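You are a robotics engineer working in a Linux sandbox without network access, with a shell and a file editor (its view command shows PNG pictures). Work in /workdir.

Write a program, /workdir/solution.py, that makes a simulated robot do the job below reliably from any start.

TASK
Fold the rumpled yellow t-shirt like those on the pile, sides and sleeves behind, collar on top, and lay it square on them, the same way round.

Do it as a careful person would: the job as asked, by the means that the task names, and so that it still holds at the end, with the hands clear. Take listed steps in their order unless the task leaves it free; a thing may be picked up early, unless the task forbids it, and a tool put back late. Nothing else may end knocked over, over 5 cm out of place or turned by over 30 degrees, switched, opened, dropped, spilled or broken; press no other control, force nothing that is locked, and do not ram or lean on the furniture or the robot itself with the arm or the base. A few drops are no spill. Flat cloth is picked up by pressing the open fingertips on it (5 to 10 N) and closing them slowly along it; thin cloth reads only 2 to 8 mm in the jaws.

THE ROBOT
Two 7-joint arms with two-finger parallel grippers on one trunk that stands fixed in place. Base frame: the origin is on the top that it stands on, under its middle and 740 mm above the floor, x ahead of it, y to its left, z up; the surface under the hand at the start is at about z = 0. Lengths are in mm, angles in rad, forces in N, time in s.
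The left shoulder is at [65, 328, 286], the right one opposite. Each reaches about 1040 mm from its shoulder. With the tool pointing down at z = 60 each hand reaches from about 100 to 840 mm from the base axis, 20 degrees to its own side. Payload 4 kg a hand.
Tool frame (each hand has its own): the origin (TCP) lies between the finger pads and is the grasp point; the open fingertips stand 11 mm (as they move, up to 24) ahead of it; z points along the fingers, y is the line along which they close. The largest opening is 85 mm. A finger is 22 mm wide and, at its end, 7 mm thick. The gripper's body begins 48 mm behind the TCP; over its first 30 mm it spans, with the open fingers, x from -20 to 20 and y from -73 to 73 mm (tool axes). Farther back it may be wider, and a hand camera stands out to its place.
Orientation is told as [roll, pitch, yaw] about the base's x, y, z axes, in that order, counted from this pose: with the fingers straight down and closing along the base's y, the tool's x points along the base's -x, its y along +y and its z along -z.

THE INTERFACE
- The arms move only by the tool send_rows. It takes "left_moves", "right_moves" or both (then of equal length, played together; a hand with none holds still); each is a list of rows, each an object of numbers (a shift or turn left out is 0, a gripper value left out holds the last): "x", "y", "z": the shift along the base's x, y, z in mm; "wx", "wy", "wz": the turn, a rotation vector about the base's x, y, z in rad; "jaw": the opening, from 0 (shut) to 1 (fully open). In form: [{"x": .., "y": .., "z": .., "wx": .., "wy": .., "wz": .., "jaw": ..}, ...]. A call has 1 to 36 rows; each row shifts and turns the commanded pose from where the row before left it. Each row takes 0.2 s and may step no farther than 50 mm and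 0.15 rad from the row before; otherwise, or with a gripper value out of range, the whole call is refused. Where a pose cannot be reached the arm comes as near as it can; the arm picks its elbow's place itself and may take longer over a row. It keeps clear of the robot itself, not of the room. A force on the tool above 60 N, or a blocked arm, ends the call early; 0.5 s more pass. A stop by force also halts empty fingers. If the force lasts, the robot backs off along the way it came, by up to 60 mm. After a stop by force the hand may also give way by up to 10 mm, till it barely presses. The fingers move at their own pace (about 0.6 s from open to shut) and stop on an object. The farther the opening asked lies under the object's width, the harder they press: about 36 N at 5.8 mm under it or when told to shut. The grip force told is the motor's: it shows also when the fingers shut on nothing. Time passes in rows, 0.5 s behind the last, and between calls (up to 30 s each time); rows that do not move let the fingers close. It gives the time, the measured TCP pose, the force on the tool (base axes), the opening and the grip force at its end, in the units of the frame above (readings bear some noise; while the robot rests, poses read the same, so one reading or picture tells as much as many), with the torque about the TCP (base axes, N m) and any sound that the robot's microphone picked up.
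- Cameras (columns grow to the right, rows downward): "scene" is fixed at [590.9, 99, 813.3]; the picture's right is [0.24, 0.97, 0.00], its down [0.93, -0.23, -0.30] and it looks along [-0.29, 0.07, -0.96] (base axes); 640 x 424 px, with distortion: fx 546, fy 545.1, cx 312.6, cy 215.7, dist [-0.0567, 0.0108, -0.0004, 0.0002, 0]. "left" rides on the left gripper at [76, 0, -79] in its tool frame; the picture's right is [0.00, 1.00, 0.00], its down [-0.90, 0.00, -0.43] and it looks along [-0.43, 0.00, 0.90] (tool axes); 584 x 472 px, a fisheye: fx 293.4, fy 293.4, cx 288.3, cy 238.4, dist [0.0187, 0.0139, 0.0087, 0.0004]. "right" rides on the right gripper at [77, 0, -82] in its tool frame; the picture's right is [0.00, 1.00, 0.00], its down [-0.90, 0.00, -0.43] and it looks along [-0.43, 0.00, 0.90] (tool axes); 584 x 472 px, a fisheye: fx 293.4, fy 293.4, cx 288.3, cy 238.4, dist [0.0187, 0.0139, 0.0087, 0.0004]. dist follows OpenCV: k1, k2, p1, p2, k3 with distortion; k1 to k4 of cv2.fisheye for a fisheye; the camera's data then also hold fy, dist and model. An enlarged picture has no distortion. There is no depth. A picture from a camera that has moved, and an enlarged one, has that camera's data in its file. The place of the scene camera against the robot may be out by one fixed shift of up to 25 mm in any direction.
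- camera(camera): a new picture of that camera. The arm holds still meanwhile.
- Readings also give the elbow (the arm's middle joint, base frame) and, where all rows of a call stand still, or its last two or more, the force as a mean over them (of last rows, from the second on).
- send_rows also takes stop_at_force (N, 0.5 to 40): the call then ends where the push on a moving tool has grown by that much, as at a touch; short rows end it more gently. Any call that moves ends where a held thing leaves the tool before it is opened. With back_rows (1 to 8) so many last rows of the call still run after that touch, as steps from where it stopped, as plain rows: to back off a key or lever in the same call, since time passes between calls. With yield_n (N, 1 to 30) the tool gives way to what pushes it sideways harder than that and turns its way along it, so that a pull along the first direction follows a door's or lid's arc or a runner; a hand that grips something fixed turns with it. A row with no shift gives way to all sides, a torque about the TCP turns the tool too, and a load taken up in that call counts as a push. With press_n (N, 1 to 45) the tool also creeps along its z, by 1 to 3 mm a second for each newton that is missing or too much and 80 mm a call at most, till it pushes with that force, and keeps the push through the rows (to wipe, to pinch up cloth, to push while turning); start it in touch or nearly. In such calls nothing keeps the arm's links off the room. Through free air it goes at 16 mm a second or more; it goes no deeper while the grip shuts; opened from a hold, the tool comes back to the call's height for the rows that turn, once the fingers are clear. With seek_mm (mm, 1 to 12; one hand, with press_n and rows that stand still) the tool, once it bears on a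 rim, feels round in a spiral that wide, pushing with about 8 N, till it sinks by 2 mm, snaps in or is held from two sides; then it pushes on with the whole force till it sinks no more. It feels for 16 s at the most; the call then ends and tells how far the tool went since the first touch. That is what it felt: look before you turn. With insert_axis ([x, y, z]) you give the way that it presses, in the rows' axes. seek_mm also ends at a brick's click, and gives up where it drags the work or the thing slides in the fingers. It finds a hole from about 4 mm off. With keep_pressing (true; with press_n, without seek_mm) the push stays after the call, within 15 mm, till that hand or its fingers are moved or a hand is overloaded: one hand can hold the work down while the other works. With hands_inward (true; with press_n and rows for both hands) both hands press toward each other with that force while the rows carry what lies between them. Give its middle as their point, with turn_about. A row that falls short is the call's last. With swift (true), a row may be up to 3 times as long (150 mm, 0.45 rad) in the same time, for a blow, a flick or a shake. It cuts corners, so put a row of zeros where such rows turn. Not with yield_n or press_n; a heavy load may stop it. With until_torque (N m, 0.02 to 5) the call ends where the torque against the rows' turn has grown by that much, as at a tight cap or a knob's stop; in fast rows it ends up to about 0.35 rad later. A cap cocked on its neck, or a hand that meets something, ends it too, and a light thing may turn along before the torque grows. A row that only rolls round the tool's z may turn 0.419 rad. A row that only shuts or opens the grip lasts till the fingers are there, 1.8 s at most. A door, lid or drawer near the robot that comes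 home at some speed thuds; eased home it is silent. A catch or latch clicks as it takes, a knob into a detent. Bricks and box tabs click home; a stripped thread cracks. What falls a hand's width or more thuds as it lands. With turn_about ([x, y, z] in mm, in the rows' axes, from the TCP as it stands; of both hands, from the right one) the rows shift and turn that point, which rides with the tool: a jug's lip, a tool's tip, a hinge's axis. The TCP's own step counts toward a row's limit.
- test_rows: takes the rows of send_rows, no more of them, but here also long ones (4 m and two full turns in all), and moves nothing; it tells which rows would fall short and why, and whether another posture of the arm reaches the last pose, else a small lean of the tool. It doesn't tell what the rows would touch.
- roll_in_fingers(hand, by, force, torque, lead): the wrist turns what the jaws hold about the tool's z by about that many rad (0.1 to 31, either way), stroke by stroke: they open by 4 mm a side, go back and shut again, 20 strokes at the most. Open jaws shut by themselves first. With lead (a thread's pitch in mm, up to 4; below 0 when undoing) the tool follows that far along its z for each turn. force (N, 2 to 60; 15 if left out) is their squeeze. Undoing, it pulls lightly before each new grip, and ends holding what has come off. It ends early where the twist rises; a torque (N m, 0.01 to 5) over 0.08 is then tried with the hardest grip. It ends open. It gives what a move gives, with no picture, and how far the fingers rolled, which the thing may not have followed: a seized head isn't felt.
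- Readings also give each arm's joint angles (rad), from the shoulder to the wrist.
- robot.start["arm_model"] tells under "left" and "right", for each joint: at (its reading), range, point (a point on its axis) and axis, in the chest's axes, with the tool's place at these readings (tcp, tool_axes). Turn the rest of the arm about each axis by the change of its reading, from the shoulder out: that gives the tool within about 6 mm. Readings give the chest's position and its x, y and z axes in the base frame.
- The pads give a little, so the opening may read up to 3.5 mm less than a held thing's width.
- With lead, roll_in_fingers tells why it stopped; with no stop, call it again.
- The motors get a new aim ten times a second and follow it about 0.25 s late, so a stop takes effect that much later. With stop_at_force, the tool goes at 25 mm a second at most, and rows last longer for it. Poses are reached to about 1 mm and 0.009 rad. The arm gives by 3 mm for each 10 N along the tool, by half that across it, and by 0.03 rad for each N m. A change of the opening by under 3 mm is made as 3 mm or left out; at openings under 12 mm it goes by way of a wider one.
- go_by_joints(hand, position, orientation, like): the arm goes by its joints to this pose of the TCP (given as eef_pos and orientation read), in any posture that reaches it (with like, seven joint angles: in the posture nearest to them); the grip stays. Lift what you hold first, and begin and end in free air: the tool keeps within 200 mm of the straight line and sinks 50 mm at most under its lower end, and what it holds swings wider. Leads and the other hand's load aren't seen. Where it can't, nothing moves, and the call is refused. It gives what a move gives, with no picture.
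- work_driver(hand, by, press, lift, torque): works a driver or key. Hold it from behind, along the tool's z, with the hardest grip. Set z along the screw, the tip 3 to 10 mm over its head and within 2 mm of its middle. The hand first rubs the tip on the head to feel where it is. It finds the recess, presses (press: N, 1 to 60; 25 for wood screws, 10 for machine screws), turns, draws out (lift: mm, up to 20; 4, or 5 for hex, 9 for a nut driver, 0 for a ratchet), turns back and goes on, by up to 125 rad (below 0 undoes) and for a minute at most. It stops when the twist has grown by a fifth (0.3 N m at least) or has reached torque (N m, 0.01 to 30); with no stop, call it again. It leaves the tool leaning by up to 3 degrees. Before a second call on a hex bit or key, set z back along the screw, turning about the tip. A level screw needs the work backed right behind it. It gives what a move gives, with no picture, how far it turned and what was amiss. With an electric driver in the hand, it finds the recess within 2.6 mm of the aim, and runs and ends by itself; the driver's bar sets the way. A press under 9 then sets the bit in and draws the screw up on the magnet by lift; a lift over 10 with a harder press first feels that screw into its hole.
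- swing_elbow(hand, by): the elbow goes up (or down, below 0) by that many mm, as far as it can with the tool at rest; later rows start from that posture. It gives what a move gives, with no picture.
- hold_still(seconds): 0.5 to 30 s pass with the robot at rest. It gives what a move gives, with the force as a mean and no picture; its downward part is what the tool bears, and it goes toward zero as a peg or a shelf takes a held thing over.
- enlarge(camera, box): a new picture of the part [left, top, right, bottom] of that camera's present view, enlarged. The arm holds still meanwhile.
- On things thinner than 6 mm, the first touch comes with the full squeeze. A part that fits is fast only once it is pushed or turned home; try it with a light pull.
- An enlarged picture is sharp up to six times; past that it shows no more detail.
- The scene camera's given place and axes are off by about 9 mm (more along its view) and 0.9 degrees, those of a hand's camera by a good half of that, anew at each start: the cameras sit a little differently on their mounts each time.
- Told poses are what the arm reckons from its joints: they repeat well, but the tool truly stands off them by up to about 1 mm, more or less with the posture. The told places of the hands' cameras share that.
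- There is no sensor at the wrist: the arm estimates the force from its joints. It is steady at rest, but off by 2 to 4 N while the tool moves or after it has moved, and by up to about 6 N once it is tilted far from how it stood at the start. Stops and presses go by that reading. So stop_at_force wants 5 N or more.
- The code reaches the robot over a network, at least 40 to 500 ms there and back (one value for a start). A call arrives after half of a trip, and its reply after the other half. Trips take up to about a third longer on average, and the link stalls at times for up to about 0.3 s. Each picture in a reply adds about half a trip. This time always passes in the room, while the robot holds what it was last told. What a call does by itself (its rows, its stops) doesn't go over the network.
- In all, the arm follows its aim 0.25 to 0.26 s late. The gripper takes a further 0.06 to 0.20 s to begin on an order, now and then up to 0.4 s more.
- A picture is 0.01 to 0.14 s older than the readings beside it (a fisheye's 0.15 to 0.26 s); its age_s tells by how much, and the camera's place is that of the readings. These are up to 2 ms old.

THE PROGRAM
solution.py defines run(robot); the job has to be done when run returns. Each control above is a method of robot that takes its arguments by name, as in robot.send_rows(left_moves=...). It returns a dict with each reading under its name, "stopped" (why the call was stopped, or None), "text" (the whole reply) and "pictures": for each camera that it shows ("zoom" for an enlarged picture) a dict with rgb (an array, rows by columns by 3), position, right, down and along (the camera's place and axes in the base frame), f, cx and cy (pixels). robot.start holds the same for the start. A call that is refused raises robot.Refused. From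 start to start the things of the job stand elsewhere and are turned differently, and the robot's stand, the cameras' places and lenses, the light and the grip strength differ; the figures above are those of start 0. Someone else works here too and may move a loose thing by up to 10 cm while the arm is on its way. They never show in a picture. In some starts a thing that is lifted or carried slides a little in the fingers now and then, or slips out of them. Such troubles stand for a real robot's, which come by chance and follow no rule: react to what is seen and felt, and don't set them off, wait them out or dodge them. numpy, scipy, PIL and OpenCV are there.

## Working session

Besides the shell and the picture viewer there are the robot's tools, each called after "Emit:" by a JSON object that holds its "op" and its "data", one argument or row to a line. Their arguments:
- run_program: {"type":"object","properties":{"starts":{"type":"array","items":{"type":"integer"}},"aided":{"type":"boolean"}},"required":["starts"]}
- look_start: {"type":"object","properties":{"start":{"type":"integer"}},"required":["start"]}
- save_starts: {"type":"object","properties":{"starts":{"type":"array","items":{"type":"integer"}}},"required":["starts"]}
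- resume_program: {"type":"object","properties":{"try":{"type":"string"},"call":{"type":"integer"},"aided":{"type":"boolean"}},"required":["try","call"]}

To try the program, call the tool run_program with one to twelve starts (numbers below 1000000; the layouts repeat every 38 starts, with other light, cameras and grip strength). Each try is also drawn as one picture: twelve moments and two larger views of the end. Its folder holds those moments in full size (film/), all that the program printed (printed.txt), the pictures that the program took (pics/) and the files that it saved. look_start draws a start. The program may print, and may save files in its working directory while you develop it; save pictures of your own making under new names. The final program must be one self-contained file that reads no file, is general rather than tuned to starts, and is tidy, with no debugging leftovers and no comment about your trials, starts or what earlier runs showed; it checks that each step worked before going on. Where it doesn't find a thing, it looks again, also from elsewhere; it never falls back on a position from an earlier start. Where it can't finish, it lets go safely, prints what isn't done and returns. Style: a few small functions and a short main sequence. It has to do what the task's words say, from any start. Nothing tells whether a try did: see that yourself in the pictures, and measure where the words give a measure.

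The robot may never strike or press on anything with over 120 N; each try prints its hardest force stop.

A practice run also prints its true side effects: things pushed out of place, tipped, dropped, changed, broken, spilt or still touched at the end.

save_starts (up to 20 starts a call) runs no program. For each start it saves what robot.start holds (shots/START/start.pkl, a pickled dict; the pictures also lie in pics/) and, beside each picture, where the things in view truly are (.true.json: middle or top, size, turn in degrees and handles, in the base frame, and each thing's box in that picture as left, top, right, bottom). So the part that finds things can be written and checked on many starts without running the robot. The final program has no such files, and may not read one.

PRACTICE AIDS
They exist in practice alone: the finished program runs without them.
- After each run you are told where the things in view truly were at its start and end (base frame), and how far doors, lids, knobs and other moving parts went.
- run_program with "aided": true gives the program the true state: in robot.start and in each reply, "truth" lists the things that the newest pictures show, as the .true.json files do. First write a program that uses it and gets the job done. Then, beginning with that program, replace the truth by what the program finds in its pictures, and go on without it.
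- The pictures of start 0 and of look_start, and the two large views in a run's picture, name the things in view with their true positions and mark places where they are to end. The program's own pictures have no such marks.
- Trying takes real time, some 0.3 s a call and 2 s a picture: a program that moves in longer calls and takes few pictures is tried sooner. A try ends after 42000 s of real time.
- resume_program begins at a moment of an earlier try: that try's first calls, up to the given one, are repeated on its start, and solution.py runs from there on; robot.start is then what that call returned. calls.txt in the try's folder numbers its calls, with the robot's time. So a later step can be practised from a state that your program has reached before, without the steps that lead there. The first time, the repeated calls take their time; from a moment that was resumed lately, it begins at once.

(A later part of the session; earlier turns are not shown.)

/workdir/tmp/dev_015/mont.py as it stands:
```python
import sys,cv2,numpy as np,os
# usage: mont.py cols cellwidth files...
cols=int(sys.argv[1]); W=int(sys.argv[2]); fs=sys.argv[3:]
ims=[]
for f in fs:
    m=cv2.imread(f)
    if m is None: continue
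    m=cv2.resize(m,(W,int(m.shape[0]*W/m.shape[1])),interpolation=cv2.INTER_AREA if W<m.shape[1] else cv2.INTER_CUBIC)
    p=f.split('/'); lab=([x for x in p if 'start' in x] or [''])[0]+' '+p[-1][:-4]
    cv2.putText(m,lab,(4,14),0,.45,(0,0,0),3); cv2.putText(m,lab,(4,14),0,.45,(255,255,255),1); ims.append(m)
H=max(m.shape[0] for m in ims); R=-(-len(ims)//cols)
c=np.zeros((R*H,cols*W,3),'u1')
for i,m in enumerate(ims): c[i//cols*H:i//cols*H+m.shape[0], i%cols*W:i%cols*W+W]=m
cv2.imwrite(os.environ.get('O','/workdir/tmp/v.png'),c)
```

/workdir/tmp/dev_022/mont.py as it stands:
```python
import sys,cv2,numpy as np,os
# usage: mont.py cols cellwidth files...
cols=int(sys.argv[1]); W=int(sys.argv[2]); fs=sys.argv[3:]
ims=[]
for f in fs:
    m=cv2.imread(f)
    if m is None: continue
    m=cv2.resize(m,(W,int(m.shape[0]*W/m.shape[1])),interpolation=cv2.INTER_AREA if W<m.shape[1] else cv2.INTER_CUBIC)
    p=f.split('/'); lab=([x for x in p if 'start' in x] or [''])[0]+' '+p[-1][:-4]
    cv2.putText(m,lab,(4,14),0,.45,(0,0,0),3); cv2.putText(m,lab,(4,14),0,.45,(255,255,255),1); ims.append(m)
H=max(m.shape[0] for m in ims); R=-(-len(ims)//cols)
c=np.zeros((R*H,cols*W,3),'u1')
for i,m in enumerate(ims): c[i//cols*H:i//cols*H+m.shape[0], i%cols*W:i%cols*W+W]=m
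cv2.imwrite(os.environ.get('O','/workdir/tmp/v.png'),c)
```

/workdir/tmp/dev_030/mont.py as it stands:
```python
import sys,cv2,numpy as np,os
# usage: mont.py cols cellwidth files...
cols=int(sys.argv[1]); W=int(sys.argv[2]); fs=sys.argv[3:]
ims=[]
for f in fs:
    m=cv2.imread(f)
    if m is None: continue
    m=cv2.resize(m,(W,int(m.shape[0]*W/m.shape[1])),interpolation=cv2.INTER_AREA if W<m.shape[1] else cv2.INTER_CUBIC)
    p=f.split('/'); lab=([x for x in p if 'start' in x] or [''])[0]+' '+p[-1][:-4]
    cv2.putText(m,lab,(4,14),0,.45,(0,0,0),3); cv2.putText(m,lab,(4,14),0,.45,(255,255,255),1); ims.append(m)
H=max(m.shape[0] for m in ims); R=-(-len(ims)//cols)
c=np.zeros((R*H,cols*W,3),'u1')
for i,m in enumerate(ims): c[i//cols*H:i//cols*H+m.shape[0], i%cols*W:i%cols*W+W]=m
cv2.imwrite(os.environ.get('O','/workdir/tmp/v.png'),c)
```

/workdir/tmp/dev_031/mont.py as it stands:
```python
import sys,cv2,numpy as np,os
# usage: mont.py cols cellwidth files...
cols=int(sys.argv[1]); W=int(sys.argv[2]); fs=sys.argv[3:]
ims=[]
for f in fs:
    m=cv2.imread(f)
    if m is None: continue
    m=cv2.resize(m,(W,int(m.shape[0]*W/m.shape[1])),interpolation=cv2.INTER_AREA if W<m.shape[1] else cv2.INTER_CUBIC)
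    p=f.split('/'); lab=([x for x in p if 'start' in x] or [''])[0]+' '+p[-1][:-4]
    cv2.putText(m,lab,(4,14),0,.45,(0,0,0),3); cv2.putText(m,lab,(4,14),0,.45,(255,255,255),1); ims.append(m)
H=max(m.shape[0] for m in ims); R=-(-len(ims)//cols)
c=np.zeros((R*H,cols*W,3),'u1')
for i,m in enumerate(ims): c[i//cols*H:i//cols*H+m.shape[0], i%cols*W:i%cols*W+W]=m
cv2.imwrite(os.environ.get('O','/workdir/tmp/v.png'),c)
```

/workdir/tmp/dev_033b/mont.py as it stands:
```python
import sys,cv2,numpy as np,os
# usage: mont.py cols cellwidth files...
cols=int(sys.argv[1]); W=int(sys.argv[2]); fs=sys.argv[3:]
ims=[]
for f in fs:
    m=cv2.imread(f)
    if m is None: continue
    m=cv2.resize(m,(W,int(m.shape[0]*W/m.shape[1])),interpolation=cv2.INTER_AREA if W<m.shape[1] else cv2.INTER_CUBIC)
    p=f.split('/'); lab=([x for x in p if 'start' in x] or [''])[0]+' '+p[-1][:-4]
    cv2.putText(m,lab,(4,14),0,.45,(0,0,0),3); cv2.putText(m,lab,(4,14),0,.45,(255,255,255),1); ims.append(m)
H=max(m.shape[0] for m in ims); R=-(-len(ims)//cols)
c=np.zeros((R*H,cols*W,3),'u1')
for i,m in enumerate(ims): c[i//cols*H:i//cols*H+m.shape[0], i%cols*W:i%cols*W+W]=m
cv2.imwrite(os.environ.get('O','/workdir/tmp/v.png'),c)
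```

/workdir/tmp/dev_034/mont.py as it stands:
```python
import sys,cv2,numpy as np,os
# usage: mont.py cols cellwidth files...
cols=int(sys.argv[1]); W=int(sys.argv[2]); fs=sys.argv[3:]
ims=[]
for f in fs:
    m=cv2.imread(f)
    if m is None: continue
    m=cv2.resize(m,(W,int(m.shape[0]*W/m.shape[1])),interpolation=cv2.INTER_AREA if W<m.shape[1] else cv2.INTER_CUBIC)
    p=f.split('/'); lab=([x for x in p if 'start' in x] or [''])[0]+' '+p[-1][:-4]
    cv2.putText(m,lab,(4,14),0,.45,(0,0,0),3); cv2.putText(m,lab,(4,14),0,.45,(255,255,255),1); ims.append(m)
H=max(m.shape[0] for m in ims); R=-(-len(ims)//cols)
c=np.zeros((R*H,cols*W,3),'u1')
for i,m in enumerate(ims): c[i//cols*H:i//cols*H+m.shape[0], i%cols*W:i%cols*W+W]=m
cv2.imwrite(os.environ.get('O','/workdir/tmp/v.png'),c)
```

```bash
cd /workdir/dev; cat p5_steps.py
```

```text
# ---------------------------------------------------------------- handling cloth

def pinch(bench, paths, outs, jaw=0.55, steady=False, thickness=1.0):
    """Press the open fingers on the cloth's edge and close them. When steady, the inner finger stays put."""
    arms = bench.arms

    def opened(share, lift=0):
        aims = {}
        for (hand, path), out in zip(paths.items(), outs):
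            closing = left_of(toward(path[0, 3]))
            slide = steady * 42 * jaw * share * closing * np.sign(closing @ out)
            aims[hand] = path[0] + [*slide, lift + bench.floor(path[0, :2]), 0, 0, 0, jaw * share]
        return aims
    arms.straighten()
    if not (arms.travel(opened(1, 100)) and arms.move(opened(1))):
        raise Missed('the hands did not get to the cloth')
    arms.move(*map(opened, [1] * 5 + list(np.linspace(1, 0, 12 if steady else 5)[1:])), press_n=7)
    if arms.now['stopped'] or not all(arms.holds(hand, thickness) for hand in paths):
        raise Missed('a pinch missed the cloth')


def check_hold(arms, hands):
    if not all(map(arms.holds, hands)):
        raise Trouble('the cloth slipped from the fingers')


def follow(arms, paths, step=46):
    """Take the held cloth along the paths, leaving out a station that an arm can't get to."""
    stations = [dict(zip(paths, aims)) for aims in zip(*paths.values())][1:]
    while stations and not arms.move(*stations, step=step) and not arms.now['stopped']:
        gaps = [sum(length(aim[:3] - arms.at(h)[:3]) for h, aim in station.items()) for station in stations]
        stations = stations[np.argmin(gaps) + 1:]
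    check_hold(arms, paths)
    if arms.now['stopped']:
        raise Trouble(arms.now['stopped'])


def let_go(arms, hands, stroke=None):
    """Open the fingers a little and draw them out, by a stroke that smooths the cloth or else the way they point, then up."""
    back = {h: 40 * arms.turn(h).apply([0, 0, 1]) if stroke is None else stroke for h in hands if arms.jaw[h] < 1}
    if back:
        arms.move(*({h: arms.at(h, share * back[h], jaw=0.33) for h in back} for share in (0, 1)))
        arms.move({h: arms.at(h, [0, 15 * arms.arm[h].side, 90]) for h in back})


def put_down(bench):
    """Let go after trouble. Cloth that hangs from a hand is first laid on the table, away from its edges."""
    arms = bench.arms
    for hand, other in (HANDS, HANDS[::-1]):
        if arms.holds(hand) and (arms.at(hand)[2] > 140 or bench.room(arms.at(hand)[:2]) < 0):
            let_go(arms, [other])
            start, end = (ahead(bench.site, share * bench.long)[:2] for share in (0.15, 0.5))
            arms.travel({hand: pose(start, 440, np.pi)})
            arms.move({hand: pose(end, 60, np.pi)})
    let_go(arms, HANDS)


def shift_cloth(bench, track, step=46, stroke=None, foresight=0, **pinching):
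    """Pinch at the start of a track, follow it and let go. With foresight, the hands
    pinch with that share of the sideways lean that they need in the end, so as not to twist the cloth."""
    paths = easiest(bench.arms, track)
    for path, across in zip(paths.values(), toward(track[..., 3].T)):
        lean = foresight * np.clip(path[-1, 4:6] @ across[-1], -0.8, 0.8)
        path[:4, 4:6] += lean * across[:4]
        path[0, 2] += 8 * abs(lean)
    log('track', __import__('inspect').stack()[1].function, float(awkward(bench.arms, track)), *[f'{h}: {np.round(p[0], 2).tolist()} -> {np.round(p[-1], 2).tolist()}' for h, p in paths.items()])  #D
    pinch(bench, paths, toward(track[0, :, 3] - np.pi / 2), **pinching)
    if CFG.get('probe') and step == 30: return probed(bench, paths, stroke)  #D
    follow(bench.arms, paths, step)
    let_go(bench.arms, paths, stroke)


def frame_between(grips):
    """The frame midway between two grips, with the second on its left."""
    return np.r_[grips.mean(0), heading(grips[1] - grips[0]) - np.pi / 2]


# ---------------------------------------------------------------- spreading the shirt out

def edge_grip(bench, shirt, side, line, upper, slope):
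    """A grip on the upper or lower half, in the shirt's frame, where it lies beyond a line; and its outward direction."""
    along, beyond = shirt.rim[:, 0], side * shirt.rim[:, 1] - line
    free = bench.clear(shirt.outline) & (beyond > CFG.get('least', 11)) & (along > 28)
    free &= along > 0.5 * bench.long if upper else along < 0.45 * bench.long
    if not free.any():
        return None
    best = np.argmax(np.where(free, beyond + slope * along * (beyond[free].max() > BITE), -np.inf))
    out = unit([0, side] + upper * bends(shirt.rim)[1][best])
    return shirt.rim[best] - min(BITE - 3, beyond[best] + 6) * out, out


def far_corners(bench, shirt, third=False):
    """Grips at the two corners of the outline that lie farthest apart, and their outward directions.
    With third, the corner farthest off the line between them takes the place of the one nearer to it."""
    rim = shirt.outline
    found = corners(rim)
    found = found[(bench.room(rim[found]) > 0) & (abs(bench.pile.distance(rim[found])) > 30)]
    if len(found) < 2:
        raise Trouble('the shirt shows no corners')
    gaps = length(rim[found, None] - rim[None, found])
    pair = found[list(np.unravel_index(np.argmax(gaps), gaps.shape))]
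    if third:
        other = found[np.argmax(abs((rim[found] - rim[pair[0]]) @ left_of(rim[pair[1]] - rim[pair[0]])))]
        pair[np.argmin(length(rim[pair] - rim[other]))] = other
    outs = bends(rim)[1][pair]
    return rim[pair] - BITE * outs, outs


def sleeves(bench, shirt):
    """Grips at both sleeves and their outward directions; at far corners where a sleeve can't be got at."""
    rim = shirt.rim
    free = bench.clear(shirt.outline) & (rim[:, 0] > 110)
    tips = [np.argmax(np.where(free, side * rim[:, 1] + 0.2 * rim[:, 0], -np.inf)) for side in SIDES]
    if np.ptp(rim[tips, 1]) < 1.7 * bench.half:
        return far_corners(bench, shirt)
    outs = unit(OUTWARD + bends(rim)[1][tips])
    return shirt.point(rim[tips] - BITE * outs), turned(outs, shirt.place[2])


def hold_up(arms, span, **options):
    """Hold the shirt up in front of the robot; tells whether the hands got that far apart."""
    reached = arms.move({h: pose([450, arm.side * span / 2], 376, np.pi) for h, arm in arms.arm.items()}, **options)
    check_hold(arms, HANDS)
    return reached


def lift_taut(bench, grips, outs):
    """Lift the shirt by two grips and draw it taut between them; tells which hand took the first grip."""
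    arms = bench.arms
    wide = grips.mean(0) + unit(grips - grips.mean(0)) * max(length(grips[1] - grips[0]) / 2, 130)
    paths = easiest(arms, pose([grips, grips, wide], [[PINCH_HEIGHT], [106], [106]], heading(outs) + np.pi / 2))
    log('tips', grips, outs, *paths)  #D
    pinch(bench, paths, outs, steady=True)
    follow(arms, {h: path[:2] for h, path in paths.items()})
    arms.move({h: path[2] for h, path in paths.items()}, stop_at_force=10)
    check_hold(arms, HANDS)
    if arms.span() < 200:
        raise Trouble('the hands hold too little of the shirt between them')
    hold_up(arms, arms.span())
    if hold_up(arms, max(arms.span(), 340), stop_at_force=6):
        hold_up(arms, 500, step=2.3, stop_at_force=6)
    if (h := CFG.pop('slip', None)): arms.move({h: arms.at(h, jaw=0.5)}); check_hold(arms, HANDS)  #D
    hold_up(arms, arms.span() - 22)
    return next(iter(paths))


def open_out(bench, shirt, grips, outs, again=False, turn_over=None):
    """Lift the shirt by two grips and lay it down, toward or away from the robot, so that the hem lies free.
    When it is done again, the held ends too are kept on the table, where the hands can get at them."""
    arms, first = bench.arms, lift_taut(bench, grips, outs)

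    def laying(way, place):
        track = bench.open_track(np.array([450, 0, np.pi * (1 - way)]), arms.span(), place)
        paths, cost = ways(arms, track)[way]
        return paths, cost + bench.regrip_cost(place) + again * excess(50 - bench.room(track[..., -1, :, :2]), 12).sum(-1)
    choices = range(1 + again) if turn_over is None else [int((first == 'right') != turn_over)]
    plans = [(way, bench.best_place(bench.hem_room, lambda place: laying(way, place)[1])) for way in choices]
    way, place = min(plans, key=lambda plan: laying(*plan)[1] + bench.hem_room(plan[1]))
    log('way', way, turn_over, float(arms.span()))  #D
    follow(arms, laying(way, place)[0])
    let_go(arms, HANDS)
    shirt.see(ahead(place, 0.35 * bench.long)[:2])


def take_off(bench, shirt):
    """Lift the shirt off the pile by its shoulders, so that it falls open, and lay it on the table."""
    pile = bench.pile
    start = np.r_[pile.middle + pile.up * 0.3 * pile.long, heading(pile.up)]
    run = 0.5 * bench.long

    def track(place, turn):
        return carrying(OUTWARD * 68, OUTWARD * 0 + [1, 0], ahead(start, 0, turn), ahead(place, run), shirt_lay(0.92 * bench.long, run, 0, 40))
    place = bench.best_place(bench.hem_room, lambda place: np.minimum(*(awkward(bench.arms, track(place, t)) for t in (0, np.pi))))
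    shift_cloth(bench, min((track(place, t) for t in (0, np.pi)), key=lambda t: awkward(bench.arms, t)))
    shirt.see(place[:2])


def lay_out(bench, shirt):
    """Take the hem's corners and lay the shirt at the site; tells whether the hands can do that from here."""
    bench.check_pile(shirt)
    arms, rim = bench.arms, shirt.rim
    tips = rim[[np.argmax(np.where(rim[:, 0] < 100, side * rim[:, 1] - rim[:, 0], -np.inf)) for side in SIDES]]
    grips = shirt.point(tips - NIP * unit(OUTWARD - [1, 0]))
    track = bench.hem_track(frame_between(grips), bench.site, length(grips[1] - grips[0]) + CFG.get('taut', 4))
    log('hemcost', float(awkward(arms, track)))  #D
    if awkward(arms, track) > awkward(arms, bench.hem_track(bench.site, bench.site)) + 25:
        return False
    shift_cloth(bench, track)
    shirt.see(ahead(bench.site, 0.45 * bench.long)[:2])
    return True


def shoulders(bench, shirt):
    """How far from the hem the shoulders lie; it is reckoned where they hang over the table's edge."""
    if bench.room(shirt.point([[shirt.ends(y)[1], y] for y in (-55, 55)])).max() < 12:
        return 1.03 * bench.long
    return shirt.rim[:, 0].max()


def square_hem(bench, shirt, give):
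    """Whether an end of the shirt lies square and, to within that share, as wide as the hem should be."""
    fill = shirt.find_hem(2 * bench.half, bench.room)
    return fill > 0.88 and abs(np.ptp(shirt.edges(90)) / (2 * bench.half) - 1) < give


def flatten(bench, shirt):
    """Lay the shirt out by its hem, if that lies free; tells whether it then lies flat at the site."""
    for _ in range(2):
        if not (square_hem(bench, shirt, 0.12) and lay_out(bench, shirt)):
            break
        if square_hem(bench, shirt, 0.06) and shoulders(bench, shirt) > 0.95 * bench.long:
            return True
    return False


def spread(bench, shirt):
    """Get the shirt to lie flat and face down at the site, changing the grips where the same ones don't help."""
    for attempt in range(CFG.get('tries', 12)):
        try:
            if attempt == CFG.get('scramble'): open_out(bench, shirt, *far_corners(bench, shirt, True)); continue  #D
            if bench.pile.distance(shirt.middle) < -30:
                take_off(bench, shirt)
            elif flatten(bench, shirt):
                if not shirt.shows_print():
                    return
                open_out(bench, shirt, *sleeves(bench, shirt), turn_over=True)
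            elif shirt.find_hem(2 * bench.half, bench.room) > 0.86 and attempt % 4 < 3:
                open_out(bench, shirt, *sleeves(bench, shirt), again=True, turn_over=False)
            else:
                open_out(bench, shirt, *far_corners(bench, shirt, attempt > 0 and attempt % 2 == 0), again=attempt > 0)
        except Trouble as why:
            log('TROUBLE', why)  #D
            put_down(bench)
            shirt.see()
    raise Trouble('the shirt does not come to lie flat')


# ---------------------------------------------------------------- folding and stacking

BODY = np.arange(40.0, 221, 20)


def fold(bench, shirt, grips, ends, outs, land, stroke, pull=0.0):
    """Fold the cloth from grips over to ends, both in the shirt's frame, and stroke on over it by a length and a rise.
    With a pull, a higher arch first draws the shirt back by that much."""
    track = folding(grips, ends, outs, land)
    if pull:
        track[0, :, 0] += pull
        track[2, :, 0] -= CFG.get('slack', 15)
        track[2, :, 2] = length(ends - grips) / 2
        track, shirt.place = np.delete(track, 1, 0), ahead(shirt.place, -pull)
    onward = turned(unit((ends - grips).sum(0)), shirt.place[2])
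    shift_cloth(bench, placed(track, shirt.place), steady=True, stroke=np.r_[stroke[0] * onward, stroke[1]])


def fold_side(bench, shirt, side, levels=BODY):
    """Fold one side with its sleeve on to the back, and tuck in what still sticks out."""
    line, other = bench.pile.width / 2 + CFG.get('line', 2), int(side < 0)
    before = np.array([shirt.edges(level)[other] for level in levels])
    for _ in range(3):
        edge = np.clip(np.median([side * shirt.edges(level)[1 - other] for level in levels]), line, line + 8)
        found = [g for upper in (False, True) if (g := edge_grip(bench, shirt, side, edge, upper, 0.5 * upper - 0.2))]
        if not found:
            return
        grips, outs = np.array(found).swapaxes(0, 1)
        crease = line - np.interp(grips[:, 0] / bench.long, [0.1, 0.7], CFG.get('bulge', [3, 0]))
        ends = np.column_stack([grips[:, 0], side * np.minimum(2 * crease - side * grips[:, 1], side * grips[:, 1] - 25)])
        land = np.where((grips[:, 0] < 0.45 * bench.long) & (levels is BODY), 10, CFG.get('sland', 20))
        log('side', side, grips, ends)  #D
        try:
            fold(bench, shirt, grips, ends, outs, land, CFG.get('sstroke', (36, 16)))
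        except Trouble as why:
            log('TROUBLE', why)  #D
            let_go(bench.arms, HANDS)
        shirt.see()
        shirt.align(levels, [shirt.edges(level)[other] for level in levels] - before)
        log('edges', [shirt.edges(v).round().tolist() for v in (15, 60, 120, 200, 270, 330, 380)], shirt.ends(0), shirt.rim[:, 1].min(), shirt.rim[:, 1].max())  #D


def centre(bench, shirt):
    """Set the frame's x on the flat shirt's middle line, through the body and, where it shows, the neck."""
    shirt.align(BODY, [shirt.edges(level).mean() for level in BODY])
    rim = shirt.rim
    if shoulders(bench, shirt) == rim[:, 0].max():
        neck = rim[[np.argmax(np.where(abs(rim[:, 1] - 55 * side) < 40, rim[:, 0], 0)) for side in SIDES]].mean(0)
        log('neck', neck)  #D
        shirt.align([*BODY, *[neck[0]] * 5], [*0 * BODY, *[neck[1]] * 5])


def fold_sides(bench, shirt):
    """Fold both sides in, so that the shirt is as wide as the pile."""
    centre(bench, shirt)
    log('flat', shirt.place * [1, 1, 57.3], shirt.edges(120), shirt.ends(0), shirt.rim[:, 0].max())  #D
    for side in SIDES:
        fold_side(bench, shirt, side)
    too_wide = np.ptp([shirt.edges(level) for level in BODY], axis=1) - bench.pile.width
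    if too_wide.max() > 35 or too_wide[-1] < -25:
        raise Trouble('the sides did not fold to the width of the pile')


def fold_half(bench, shirt):
    """Fold the hem up to the shoulders, so that the shirt is as long as the pile."""
    levels = np.linspace(40, min(shirt.ends(0)[1] - 50, 340), 12)
    shirt.align(levels, np.clip([shirt.edges(level) for level in levels], -110, 110).mean(1))
    across = SIDES * (bench.pile.width / 2 - CFG.get('hinset', INSET))
    grips = np.array([[shirt.ends(y)[0] + BITE, y] for y in across])
    top = shoulders(bench, shirt)
    crease = top - bench.pile.long
    pull = next((p for p in range(0, 200, 10) if bench.room(shirt.point([[top - 12 - p, y] for y in across])).min() > 0), 200)
    ends = np.column_stack([[2 * crease - BITE - CFG.get('loss', 28)] * 2, across])
    log('half', shirt.place * [1, 1, 57.3], grips, ends, float(pull))  #D
    fold(bench, shirt, grips, ends, np.array([[-1.0, 0]] * 2), CFG.get('land', 26), CFG.get('stroke', (50, 10)), pull)
    shirt.see(shirt.point([crease + bench.pile.long / 2, 0]), 10)
    shirt.place = ahead(shirt.place, shirt.ends(0)[0])


def tidy(bench, shirt):
    """Tuck in what sticks out at the packet's sides; a packet of even width may only have shifted."""
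    edges = np.array([shirt.edges(level) for level in 0.75 * BODY])
    log('packet', shirt.place * [1, 1, 57.3], shirt.rim.min(0), shirt.rim.max(0), edges.T.round())  #D
    if np.ptp(edges, axis=1).max() < bench.pile.width + 22:
        shirt.align(0.75 * BODY, edges.mean(1))
    log('packet', shirt.place * [1, 1, 57.3], shirt.rim.min(0), shirt.rim.max(0), [shirt.ends(v).round().tolist() for v in (-70, 0, 70)])  #D
    for side in SIDES:
        fold_side(bench, shirt, side, BODY / 2)
    if np.any(abs(np.ptp(shirt.rim, axis=0) - [bench.pile.long, bench.pile.width + 10]) > 35):
        raise Trouble('the shirt did not fold to the size of the pile')


def stack(bench, shirt):
    """Take the packet by its fold and lay it face up on the pile."""
    bench.check_pile(shirt)
    on_pile = bench.pile.distance(shirt.middle) < 0
    across = np.arange(-60, 61, 15)
    slope, crease = np.polyfit(across, [shirt.ends(y)[0] for y in across], 1)
    long = bench.pile.long if on_pile else shirt.rim[:, 0].max() - crease
    right, left = np.median([shirt.edges(crease + share * long) for share in (0.15, 0.3, 0.45, 0.6, 0.75)], 0)
    start = np.r_[shirt.point([crease, (right + left) / 2]), shirt.place[2] - np.arctan(slope) / 2]
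    track = bench.packet_track(start, (long, left - right), on_pile)
    log('carry', float(awkward(bench.arms, track[1:])), float(slope), long, left - right)  #D
    if awkward(bench.arms, track[1:]) > 50:
        track = track.mean(1, keepdims=True)
    if awkward(bench.arms, track[1:]) > 50:
        raise OutOfReach('the folded shirt is not on the pile, which is out of reach')
    shift_cloth(bench, track, jaw=0.5, thickness=3, step=30, stroke=np.r_[-CFG.get('away', (45, 8))[0] * bench.pile.up, CFG.get('away', (45, 8))[1]], foresight=CFG.get('match', 0.6))


def inspect(bench, shirt):
    """Look at the stacked shirt; tells by how much its worst edge is off the pile's."""
    pile = bench.pile
    shirt.see(pile.middle, pile.top + np.array([4, 26]))
    shirt.place = np.r_[pile.middle, heading(pile.up)]
    sides = np.median([shirt.edges(level) for level in range(-70, 61, 10)], 0)
    ends = np.array([np.median([shirt.ends(y)[0] for y in (-60, 0, 60)]), shirt.rim[:, 0].max()])
    low = turned(outline(shirt_patch(shirt.pics, pile.top + 8, bench.arms.table)) - pile.middle, -heading(pile.up))
    loose = max(side * (np.percentile(low[(side * low[:, 1] > 50) & (abs(low[:, 0]) < 90), 1], [50 + 50 * side, 50 + 10 * side]) @ [1, -1]) for side in SIDES)
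    fill = area(shirt.mask) / np.prod(cv2.minAreaRect(shirt.rim.astype('f4'))[1])
    log('end', sides, ends, 'loose', float(loose), 'fill', float(fill)); truth('end', bench.arms.seen)  #D
    end_pictures(bench.arms, pile)  #D
    if abs(np.ptp(sides) - pile.width) > 28 or loose > 18 or fill < 0.83 or CFG.pop('redo', 0):
        raise Trouble('the shirt on the pile is not neat')
    return max(*abs(sides - SIDES * pile.width / 2), *abs(ends - SIDES * pile.long / 2)) + CFG.pop('relay', 0)


def persist(step, bench, shirt):
    """Do a step; after a pinch that missed, look again and repeat it."""
    for _ in range(2):
        with suppress(Missed):
            return step(bench, shirt)
        log('MISSED')  #D
        let_go(bench.arms, HANDS)
        shirt.see(z=4 + bench.floor(shirt.middle))
    step(bench, shirt)


def fold_and_stack(bench, shirt):
    """The whole job, from however the shirt lies."""
    shirt.see()
    spread(bench, shirt)
    fold_sides(bench, shirt)
    persist(fold_half, bench, shirt)
    tidy(bench, shirt)
    for _ in range(3):
        persist(stack, bench, shirt)
        if inspect(bench, shirt) < 24:
            return
    raise Trouble('the shirt does not lie square on the pile')


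def survey(arms):
    """Find the shirt, the pile and the table's edges."""
    arms.camera_error = dict.fromkeys(HANDS, np.zeros(6))
    shirt = Shirt(arms)
    turned_pics = [pic for hand in HANDS for pic in look_turned(arms, hand, shirt.middle)]
    pics = [pic for spot in SURVEY for pic in look(arms, spot)]
    arms.camera_error = camera_errors(turned_pics + pics)
    pics = [corrected(pic, arms.camera_error[pic['hand']]) for pic in pics]
    room = table_room(pics, arms.posts)
    arms.table = room > 0
    seen = pile_patch(pics, 30, arms.table)
    bench = Bench(arms, room, Pile(arms, GRID[seen].mean(0) if seen.any() else SURVEY[0]))
    log('costs', np.array(bench.folding_cost(bench.site, True))); show_bench(bench, pics)  #D
    return bench, shirt


def run(robot):
    configure(robot)  #D
    if 'resume' in CFG: return resumed(robot)  #D
    arms = Arms(robot)
    arms.unwind()
    bench = None
    for _ in range(CFG.get('rounds', 3)):
        try:
            if not bench:
                bench, shirt = survey(arms)
            fold_and_stack(bench, shirt)
            arms.travel({})
            return
        except (Trouble, robot.Refused) as why:
            log('TROUBLE', why)  #D
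            trouble = why
            if bench:
                put_down(bench)
        except OutOfReach as why:
            trouble = why
            break
        except Exception:  #D
            return log('CRASH', __import__('traceback').format_exc())  #D
    arms.travel({})
    print('Not done:', trouble)
```

```bash
cd /workdir; ls runs | tail -15; cat tmp/ends.py; python3 tmp/ends.py 037; for s in 55 231 89 328 329 303 325 306 309 312 320 317; do echo == $s; grep -E "^(cfg|TROUBLE|MISSED|CRASH|end|carry|pile|way|print)" runs/037_start$s/log.txt | cut -c1-160; done
```

```text
034_start67
034_start78
034_start89
037_start231
037_start303
037_start306
037_start309
037_start312
037_start317
037_start320
037_start325
037_start328
037_start329
037_start55
037_start89
import sys,re,json,glob,numpy as np,pickle
# ends.py RUN : true end state in the pile's frame
run=sys.argv[1]
PY={}
for d in sorted(glob.glob(f'/workdir/runs/{run}_start*'),key=lambda d:int(d.split('start')[1])):
    L=open(d+'/log.txt').read(); s=int(d.split('start')[1])
    m=re.findall(r'TRUE end name=yellow t-shirt centre=(\[.*?\]) corners=(\[\[.*?\]\]) top_z=(\S+) own_corners=.*? lies_open=(\S+) neck=(\[.*?\])',L)
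    cfg=re.findall(r'^cfg (.*)',L,re.M)
    if not m: print(s,'no end',re.findall(r'^(?:TROUBLE|CRASH).*',L,re.M)); continue
    c,k,tz,op,n=(np.array(eval(x)) for x in m[-1])
    p=re.findall(r'^pile (\[.*?\]) \S+ \S+ (\S+) (\S+)',L,re.M)[-1]; mid=np.array(eval(p[0])); a=np.radians(float(p[2]))
    R=np.array([[np.cos(a),np.sin(a)],[-np.sin(a),np.cos(a)]])
    k2=(k[:,:2]-mid)@R.T; k2=k2[np.lexsort((k2[:,1]>0,k2[:,0]>0))]
    print(s,cfg[-1] if cfg else '','fold',k2[:2].round().astype(int).tolist(),'collar',k2[2:].round().astype(int).tolist(),'neck',((n[:2]-mid)@R.T).round(),'z',c[2],'top',tz,'open',op,'| seen',re.findall(r'^end (.*)',L,re.M)[-1])
55 {'tries': 10, 'rounds': 2} fold [[-108, -92], [-117, 90]] collar [[112, -75], [97, 96]] neck [110.   9.] z 55.0 top 75.0 open 0.3 | seen [-85.46, 93.29] [-112.06, 117.7] loose 4.16 fill 0.93
89 {'tries': 10, 'rounds': 2} fold [[-110, -97], [-138, 68]] collar [[108, -76], [72, 101]] neck [97. 22.] z 54.0 top 75.0 open 0.3 | seen [-95.89, 92.07] [-118.63, 108.22] loose 6.35 fill 0.9
231 {'tries': 10, 'rounds': 2} fold [[-124, -90], [-110, 91]] collar [[104, -111], [108, 83]] neck [118. -14.] z 55.0 top 75.0 open 0.32 | seen [-108.78, 90.83] [-123.26, 117.56] loose 6.67 fill 0.9
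303 {'tries': 10, 'rounds': 2} fold [[-118, -89], [-108, 83]] collar [[111, -94], [112, 77]] neck [118. -21.] z 57.0 top 77.0 open 0.3 | seen [-95.48, 81.08] [-123.51, 116.58] loose 4.99 fill 0.9
306 {'tries': 10, 'rounds': 2, 'slip': 'left'} fold [[-109, -89], [-115, 88]] collar [[92, -98], [93, 84]] neck [106. -22.] z 57.0 top 84.0 open 0.29 | seen [-92.18, 94.52] [-117.83, 109.45] loose 5.45 fill 0.89
309 {'tries': 10, 'rounds': 2, 'slip': 'right'} fold [[-112, -83], [-108, 83]] collar [[96, -98], [107, 89]] neck [111. -11.] z 55.0 top 78.0 open 0.29 | seen [-89.96, 83.31] [-116.94, 110.51] loose 6.2 fill 0.88
312 {'tries': 10, 'rounds': 2, 'slip': 'right'} fold [[-126, -89], [-109, 95]] collar [[84, -102], [95, 73]] neck [ 98. -15.] z 55.0 top 78.0 open 0.29 | seen [-88.43, 81.84] [-120.86, 104.26] loose 4.96 fill 0.96
317 {'tries': 10, 'rounds': 2} fold [[-112, -95], [-127, 79]] collar [[100, -92], [88, 100]] neck [104.  16.] z 56.0 top 80.0 open 0.31 | seen [-102.28, 84.18] [-132.23, 112.53] loose 10.17 fill 0.9
320 {'tries': 10, 'rounds': 2, 'scramble': 0} fold [[-115, -92], [-111, 83]] collar [[113, -85], [98, 91]] neck [122. -12.] z 59.0 top 88.0 open 0.32 | seen [-97.43, 93.87] [-122.61, 122.18] loose 10.09 fill 0.87
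325 {'tries': 10, 'rounds': 2} fold [[-109, -87], [-94, 82]] collar [[119, -87], [111, 85]] neck [118. -24.] z 57.0 top 77.0 open 0.29 | seen [-91.11, 78.9] [-106.05, 116.87] loose 9.08 fill 0.86
328 {'tries': 10, 'rounds': 2} fold [[-113, -22], [-90, 71]] collar [[132, -57], [122, 73]] neck [116. -35.] z 60.0 top 90.0 open 0.24 | seen [-71.8, 63.16] [-98.89, 125.96] loose 5.64 fill 0.84
329 {'tries': 10, 'rounds': 2} fold [[-119, -89], [-116, 94]] collar [[103, -93], [99, 88]] neck [112.   1.] z 55.0 top 79.0 open 0.31 | seen [-93.15, 94.22] [-117.2, 110.44] loose 3.11 fill 0.93
== 55
cfg {'tries': 10, 'rounds': 2}
pile [488.3, 377.89] 184.93 221.4 40.0 -177.61
way 0 None 422.14
pile [488.83, 377.86] 184.61 222.67 40.0 -177.51
print 0.0
pile [488.95, 378.08] 184.87 222.75 40.0 -177.51
carry 3.56 0.01 218.95 186.45
end [-85.46, 93.29] [-112.06, 117.7] loose 4.16 fill 0.93
== 231
cfg {'tries': 10, 'rounds': 2}
pile [755.03, 206.55] 189.55 226.83 36.0 138.24
way 0 None 428.78
pile [752.86, 203.09] 188.56 225.11 40.0 137.82
print 0.0
pile [753.0, 204.0] 187.7 225.08 40.0 138.37
carry 5.51 -0.01 232.67 190.0
end [-108.78, 90.83] [-123.26, 117.56] loose 6.67 fill 0.9
== 89
cfg {'tries': 10, 'rounds': 2}
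pile [880.92, -188.3] 185.78 226.23 36.0 92.86
way 0 None 433.74
pile [880.79, -188.71] 184.68 227.03 36.0 92.86
print 0.0
pile [881.08, -189.41] 184.87 225.62 36.0 93.37
carry 13.4 -0.05 229.29 183.26
end [-95.89, 92.07] [-118.63, 108.22] loose 6.35 fill 0.9
== 328
cfg {'tries': 10, 'rounds': 2}
pile [981.83, -189.01] 184.6 222.98 36.0 92.39
way 0 None 398.45
pile [982.12, -188.92] 184.0 224.28 36.0 93.22
print 0.0
pile [981.35, -188.85] 184.62 224.07 36.0 93.24
carry 297.69 0.01 229.5 178.41
end [-71.8, 63.16] [-98.89, 125.96] loose 5.64 fill 0.84
TROUBLE the shirt on the pile is not neat
TROUBLE the hands did not get to the cloth
TROUBLE the hands did not get to the cloth
TROUBLE the hands did not get to the cloth
TROUBLE the hands did not get to the cloth
TROUBLE the hands did not get to the cloth
TROUBLE the hands did not get to the cloth
TROUBLE the hands did not get to the cloth
TROUBLE the hands did not get to the cloth
TROUBLE the hands did not get to the cloth
TROUBLE the hands did not get to the cloth
TROUBLE the shirt does not come to lie flat
== 329
cfg {'tries': 10, 'rounds': 2}
pile [682.8, 275.6] 186.08 225.09 40.0 136.74
way 0 None 477.77
pile [682.39, 275.16] 187.28 225.09 40.0 136.74
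print 0.0
pile [682.31, 275.76] 185.87 225.69 40.0 137.6
carry 3.86 -0.01 233.32 190.99
end [-93.15, 94.22] [-117.2, 110.44] loose 3.11 fill 0.93
== 303
cfg {'tries': 10, 'rounds': 2}
pile [610.4, 343.91] 185.08 222.41 40.0 135.88
way 0 None 478.69
pile [610.55, 344.37] 184.35 223.03 40.0 136.47
print 0.0
pile [611.31, 343.97] 184.53 222.33 40.0 136.68
carry 5.12 0.01 240.79 181.44
end [-95.48, 81.08] [-123.51, 116.58] loose 4.99 fill 0.9
== 325
cfg {'tries': 10, 'rounds': 2}
pile [682.98, 415.62] 182.82 223.03 40.0 136.97
way 0 None 417.65
pile [682.76, 414.33] 183.76 219.61 40.0 135.91
print 0.0
pile [682.17, 415.04] 183.99 222.64 40.0 136.97
carry 5.8 -0.03 220.89 179.01
end [-91.11, 78.9] [-106.05, 116.87] loose 9.08 fill 0.86
== 306
cfg {'tries': 10, 'rounds': 2, 'slip': 'left'}
pile [541.3, 274.14] 184.88 223.74 40.0 137.49
TROUBLE the cloth slipped from the fingers
way 1 None 258.11
way 1 False 382.63
pile [541.18, 273.35] 185.74 223.16 40.0 136.79
print 1652.0
way 0 True 389.54
pile [541.72, 273.54] 184.28 223.69 40.0 136.79
print 1156.0
way 0 True 366.38
pile [540.41, 273.33] 185.59 224.28 40.0 136.4
print 1528.0
way 0 True 370.59
pile [541.47, 273.44] 185.05 223.38 40.0 136.74
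print 896.0
way 0 True 373.94
pile [540.36, 272.77] 186.32 223.99 40.0 135.86
print 1532.0
way 0 True 376.9
pile [541.46, 273.4] 184.4 223.49 40.0 136.68
print 912.0
way 0 True 369.82
pile [540.65, 273.22] 185.52 223.78 40.0 135.86
print 1536.0
way 0 True 359.9
TROUBLE the shirt does not come to lie flat
pile [541.26, 274.1] 184.76 223.74 40.0 137.49
print 624.0
way 0 True 371.15
pile [541.56, 273.56] 184.28 223.41 40.0 136.68
print 1512.0
way 0 True 404.47
pile [541.46, 273.51] 184.9 223.32 40.0 136.68
print 1004.0
way 0 True 364.06
pile [541.35, 273.43] 185.05 223.2 40.0 136.74
print 2192.0
way 0 True 385.79
pile [541.12, 273.2] 185.47 223.58 40.0 136.85
print 0.0
pile [541.38, 273.47] 184.62 223.2 40.0 136.74
carry 3.19 0.02 236.79 191.03
end [-92.18, 94.52] [-117.83, 109.45] loose 5.45 fill 0.89
== 309
cfg {'tries': 10, 'rounds': 2, 'slip': 'right'}
pile [542.84, 346.89] 184.44 225.34 40.0 137.82
TROUBLE the cloth slipped from the fingers
way 1 None 374.14
way 1 None 386.36
pile [542.34, 345.9] 184.28 224.7 40.0 137.12
print 1492.0
way 0 True 344.65
pile [542.06, 345.95] 184.58 224.09 40.0 137.05
print 20.0
pile [542.8, 345.32] 183.55 222.94 40.0 136.85
carry 3.75 -0.02 230.12 181.16
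end [-89.96, 83.31] [-116.94, 110.51] loose 6.2 fill 0.88
== 312
cfg {'tries': 10, 'rounds': 2, 'slip': 'right'}
pile [387.84, 374.55] 182.17 219.6 44.0 -178.03
TROUBLE the cloth slipped from the fingers
way 1 None 373.27
way 1 None 351.73
way 1 None 364.86
way 1 None 450.42
way 1 None 451.52
way 1 None 415.4
pile [388.03, 375.22] 182.53 220.84 44.0 -177.51
print 0.0
pile [387.65, 375.08] 181.98 220.73 44.0 -177.14
carry 3.14 -0.03 219.29 179.5
end [-88.43, 81.84] [-120.86, 104.26] loose 4.96 fill 0.96
== 320
cfg {'tries': 10, 'rounds': 2, 'scramble': 0}
pile [388.43, 375.03] 185.18 223.4 44.0 -178.7
way 0 None 275.16
way 1 False 477.94
TROUBLE the cloth slipped from the fingers
way 1 None 378.34
way 1 None 430.26
way 1 None 471.53
way 1 None 394.6
way 1 None 420.54
way 1 None 398.14
way 1 None 436.44
TROUBLE the shirt does not come to lie flat
way 0 None 343.33
pile [387.78, 375.7] 183.7 224.8 44.0 -177.27
print 0.0
pile [387.46, 376.18] 183.86 224.75 44.0 -176.99
carry 2.29 -0.14 238.57 197.04
end [-97.43, 93.87] [-122.61, 122.18] loose 10.09 fill 0.87
== 317
cfg {'tries': 10, 'rounds': 2}
pile [878.07, -189.5] 187.21 225.37 36.0 91.19
way 0 None 411.77
pile [879.32, -188.4] 186.27 226.09 36.0 92.66
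print 0.0
pile [879.61, -188.73] 186.46 226.89 36.0 92.73
carry 11.31 0.2 240.87 193.37
end [-111.15, 94.86] [-124.45, 110.09] loose 11.57 fill 0.83
TROUBLE the shirt on the pile is not neat
way 0 None 416.64
way 0 None 352.76
pile [892.52, -192.09] 186.85 227.55 36.0 100.62
print 1276.0
way 1 True 393.34
pile [891.8, -192.51] 186.39 226.97 36.0 100.01
print 0.0
pile [892.59, -192.24] 186.84 227.73 36.0 100.95
carry 18.97 -0.01 234.23 187.04
end [-102.28, 84.18] [-132.23, 112.53] loose 10.17 fill 0.9
```

```bash
cd /workdir; python3 dev/mont.py 4 380 $(for s in 55 231 89 328 329 303 325 306 309 312 320 317; do ls runs/037_start$s/z_end*.png | tail -1; done)
```

```text
(no output)
```

View /workdir/tmp/v.png

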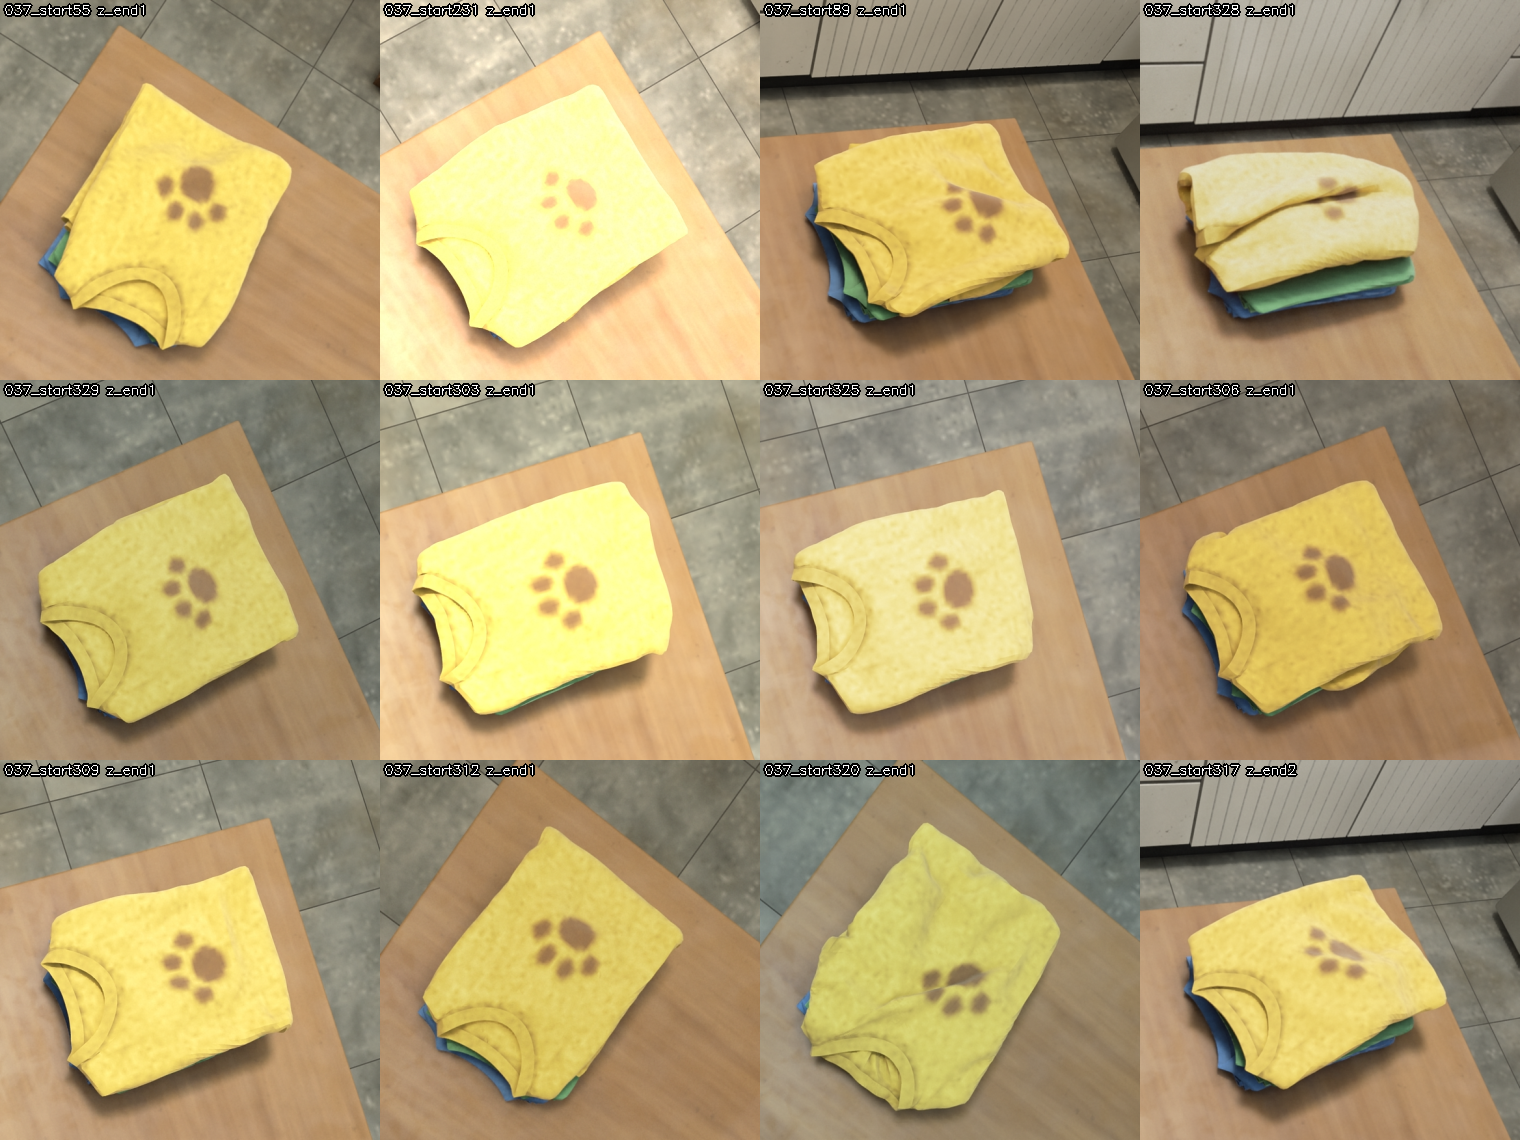

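```bash
cd /workdir; ls runs/037_start306 | head -60; ls runs/037_start306/pics | wc -l; python3 dev/mont.py 5 320 $(ls runs/037_start306/d*_lay_out.png | head -10)
```

```text
calls.txt
d01_init.png
d02_bench.png
d03_fold_and_stack.png
d04_spread.png
d05_open_out.png
d06_open_out.png
d07_lay_out.png
d08_open_out.png
d09_lay_out.png
d10_open_out.png
d11_lay_out.png
d12_open_out.png
d13_lay_out.png
d14_open_out.png
d15_lay_out.png
d16_open_out.png
d17_lay_out.png
d18_open_out.png
d19_lay_out.png
d20_open_out.png
d21_fold_and_stack.png
d22_lay_out.png
d23_open_out.png
d24_lay_out.png
d25_open_out.png
d26_lay_out.png
d27_open_out.png
d28_lay_out.png
d29_open_out.png
d30_lay_out.png
d31_fold_side.png
d32_fold_side.png
d33_fold_half.png
d34_inspect.png
film
film.png
log.txt
pics
printed.txt
solution.py
z_end1.png
z_side1.png
230
```

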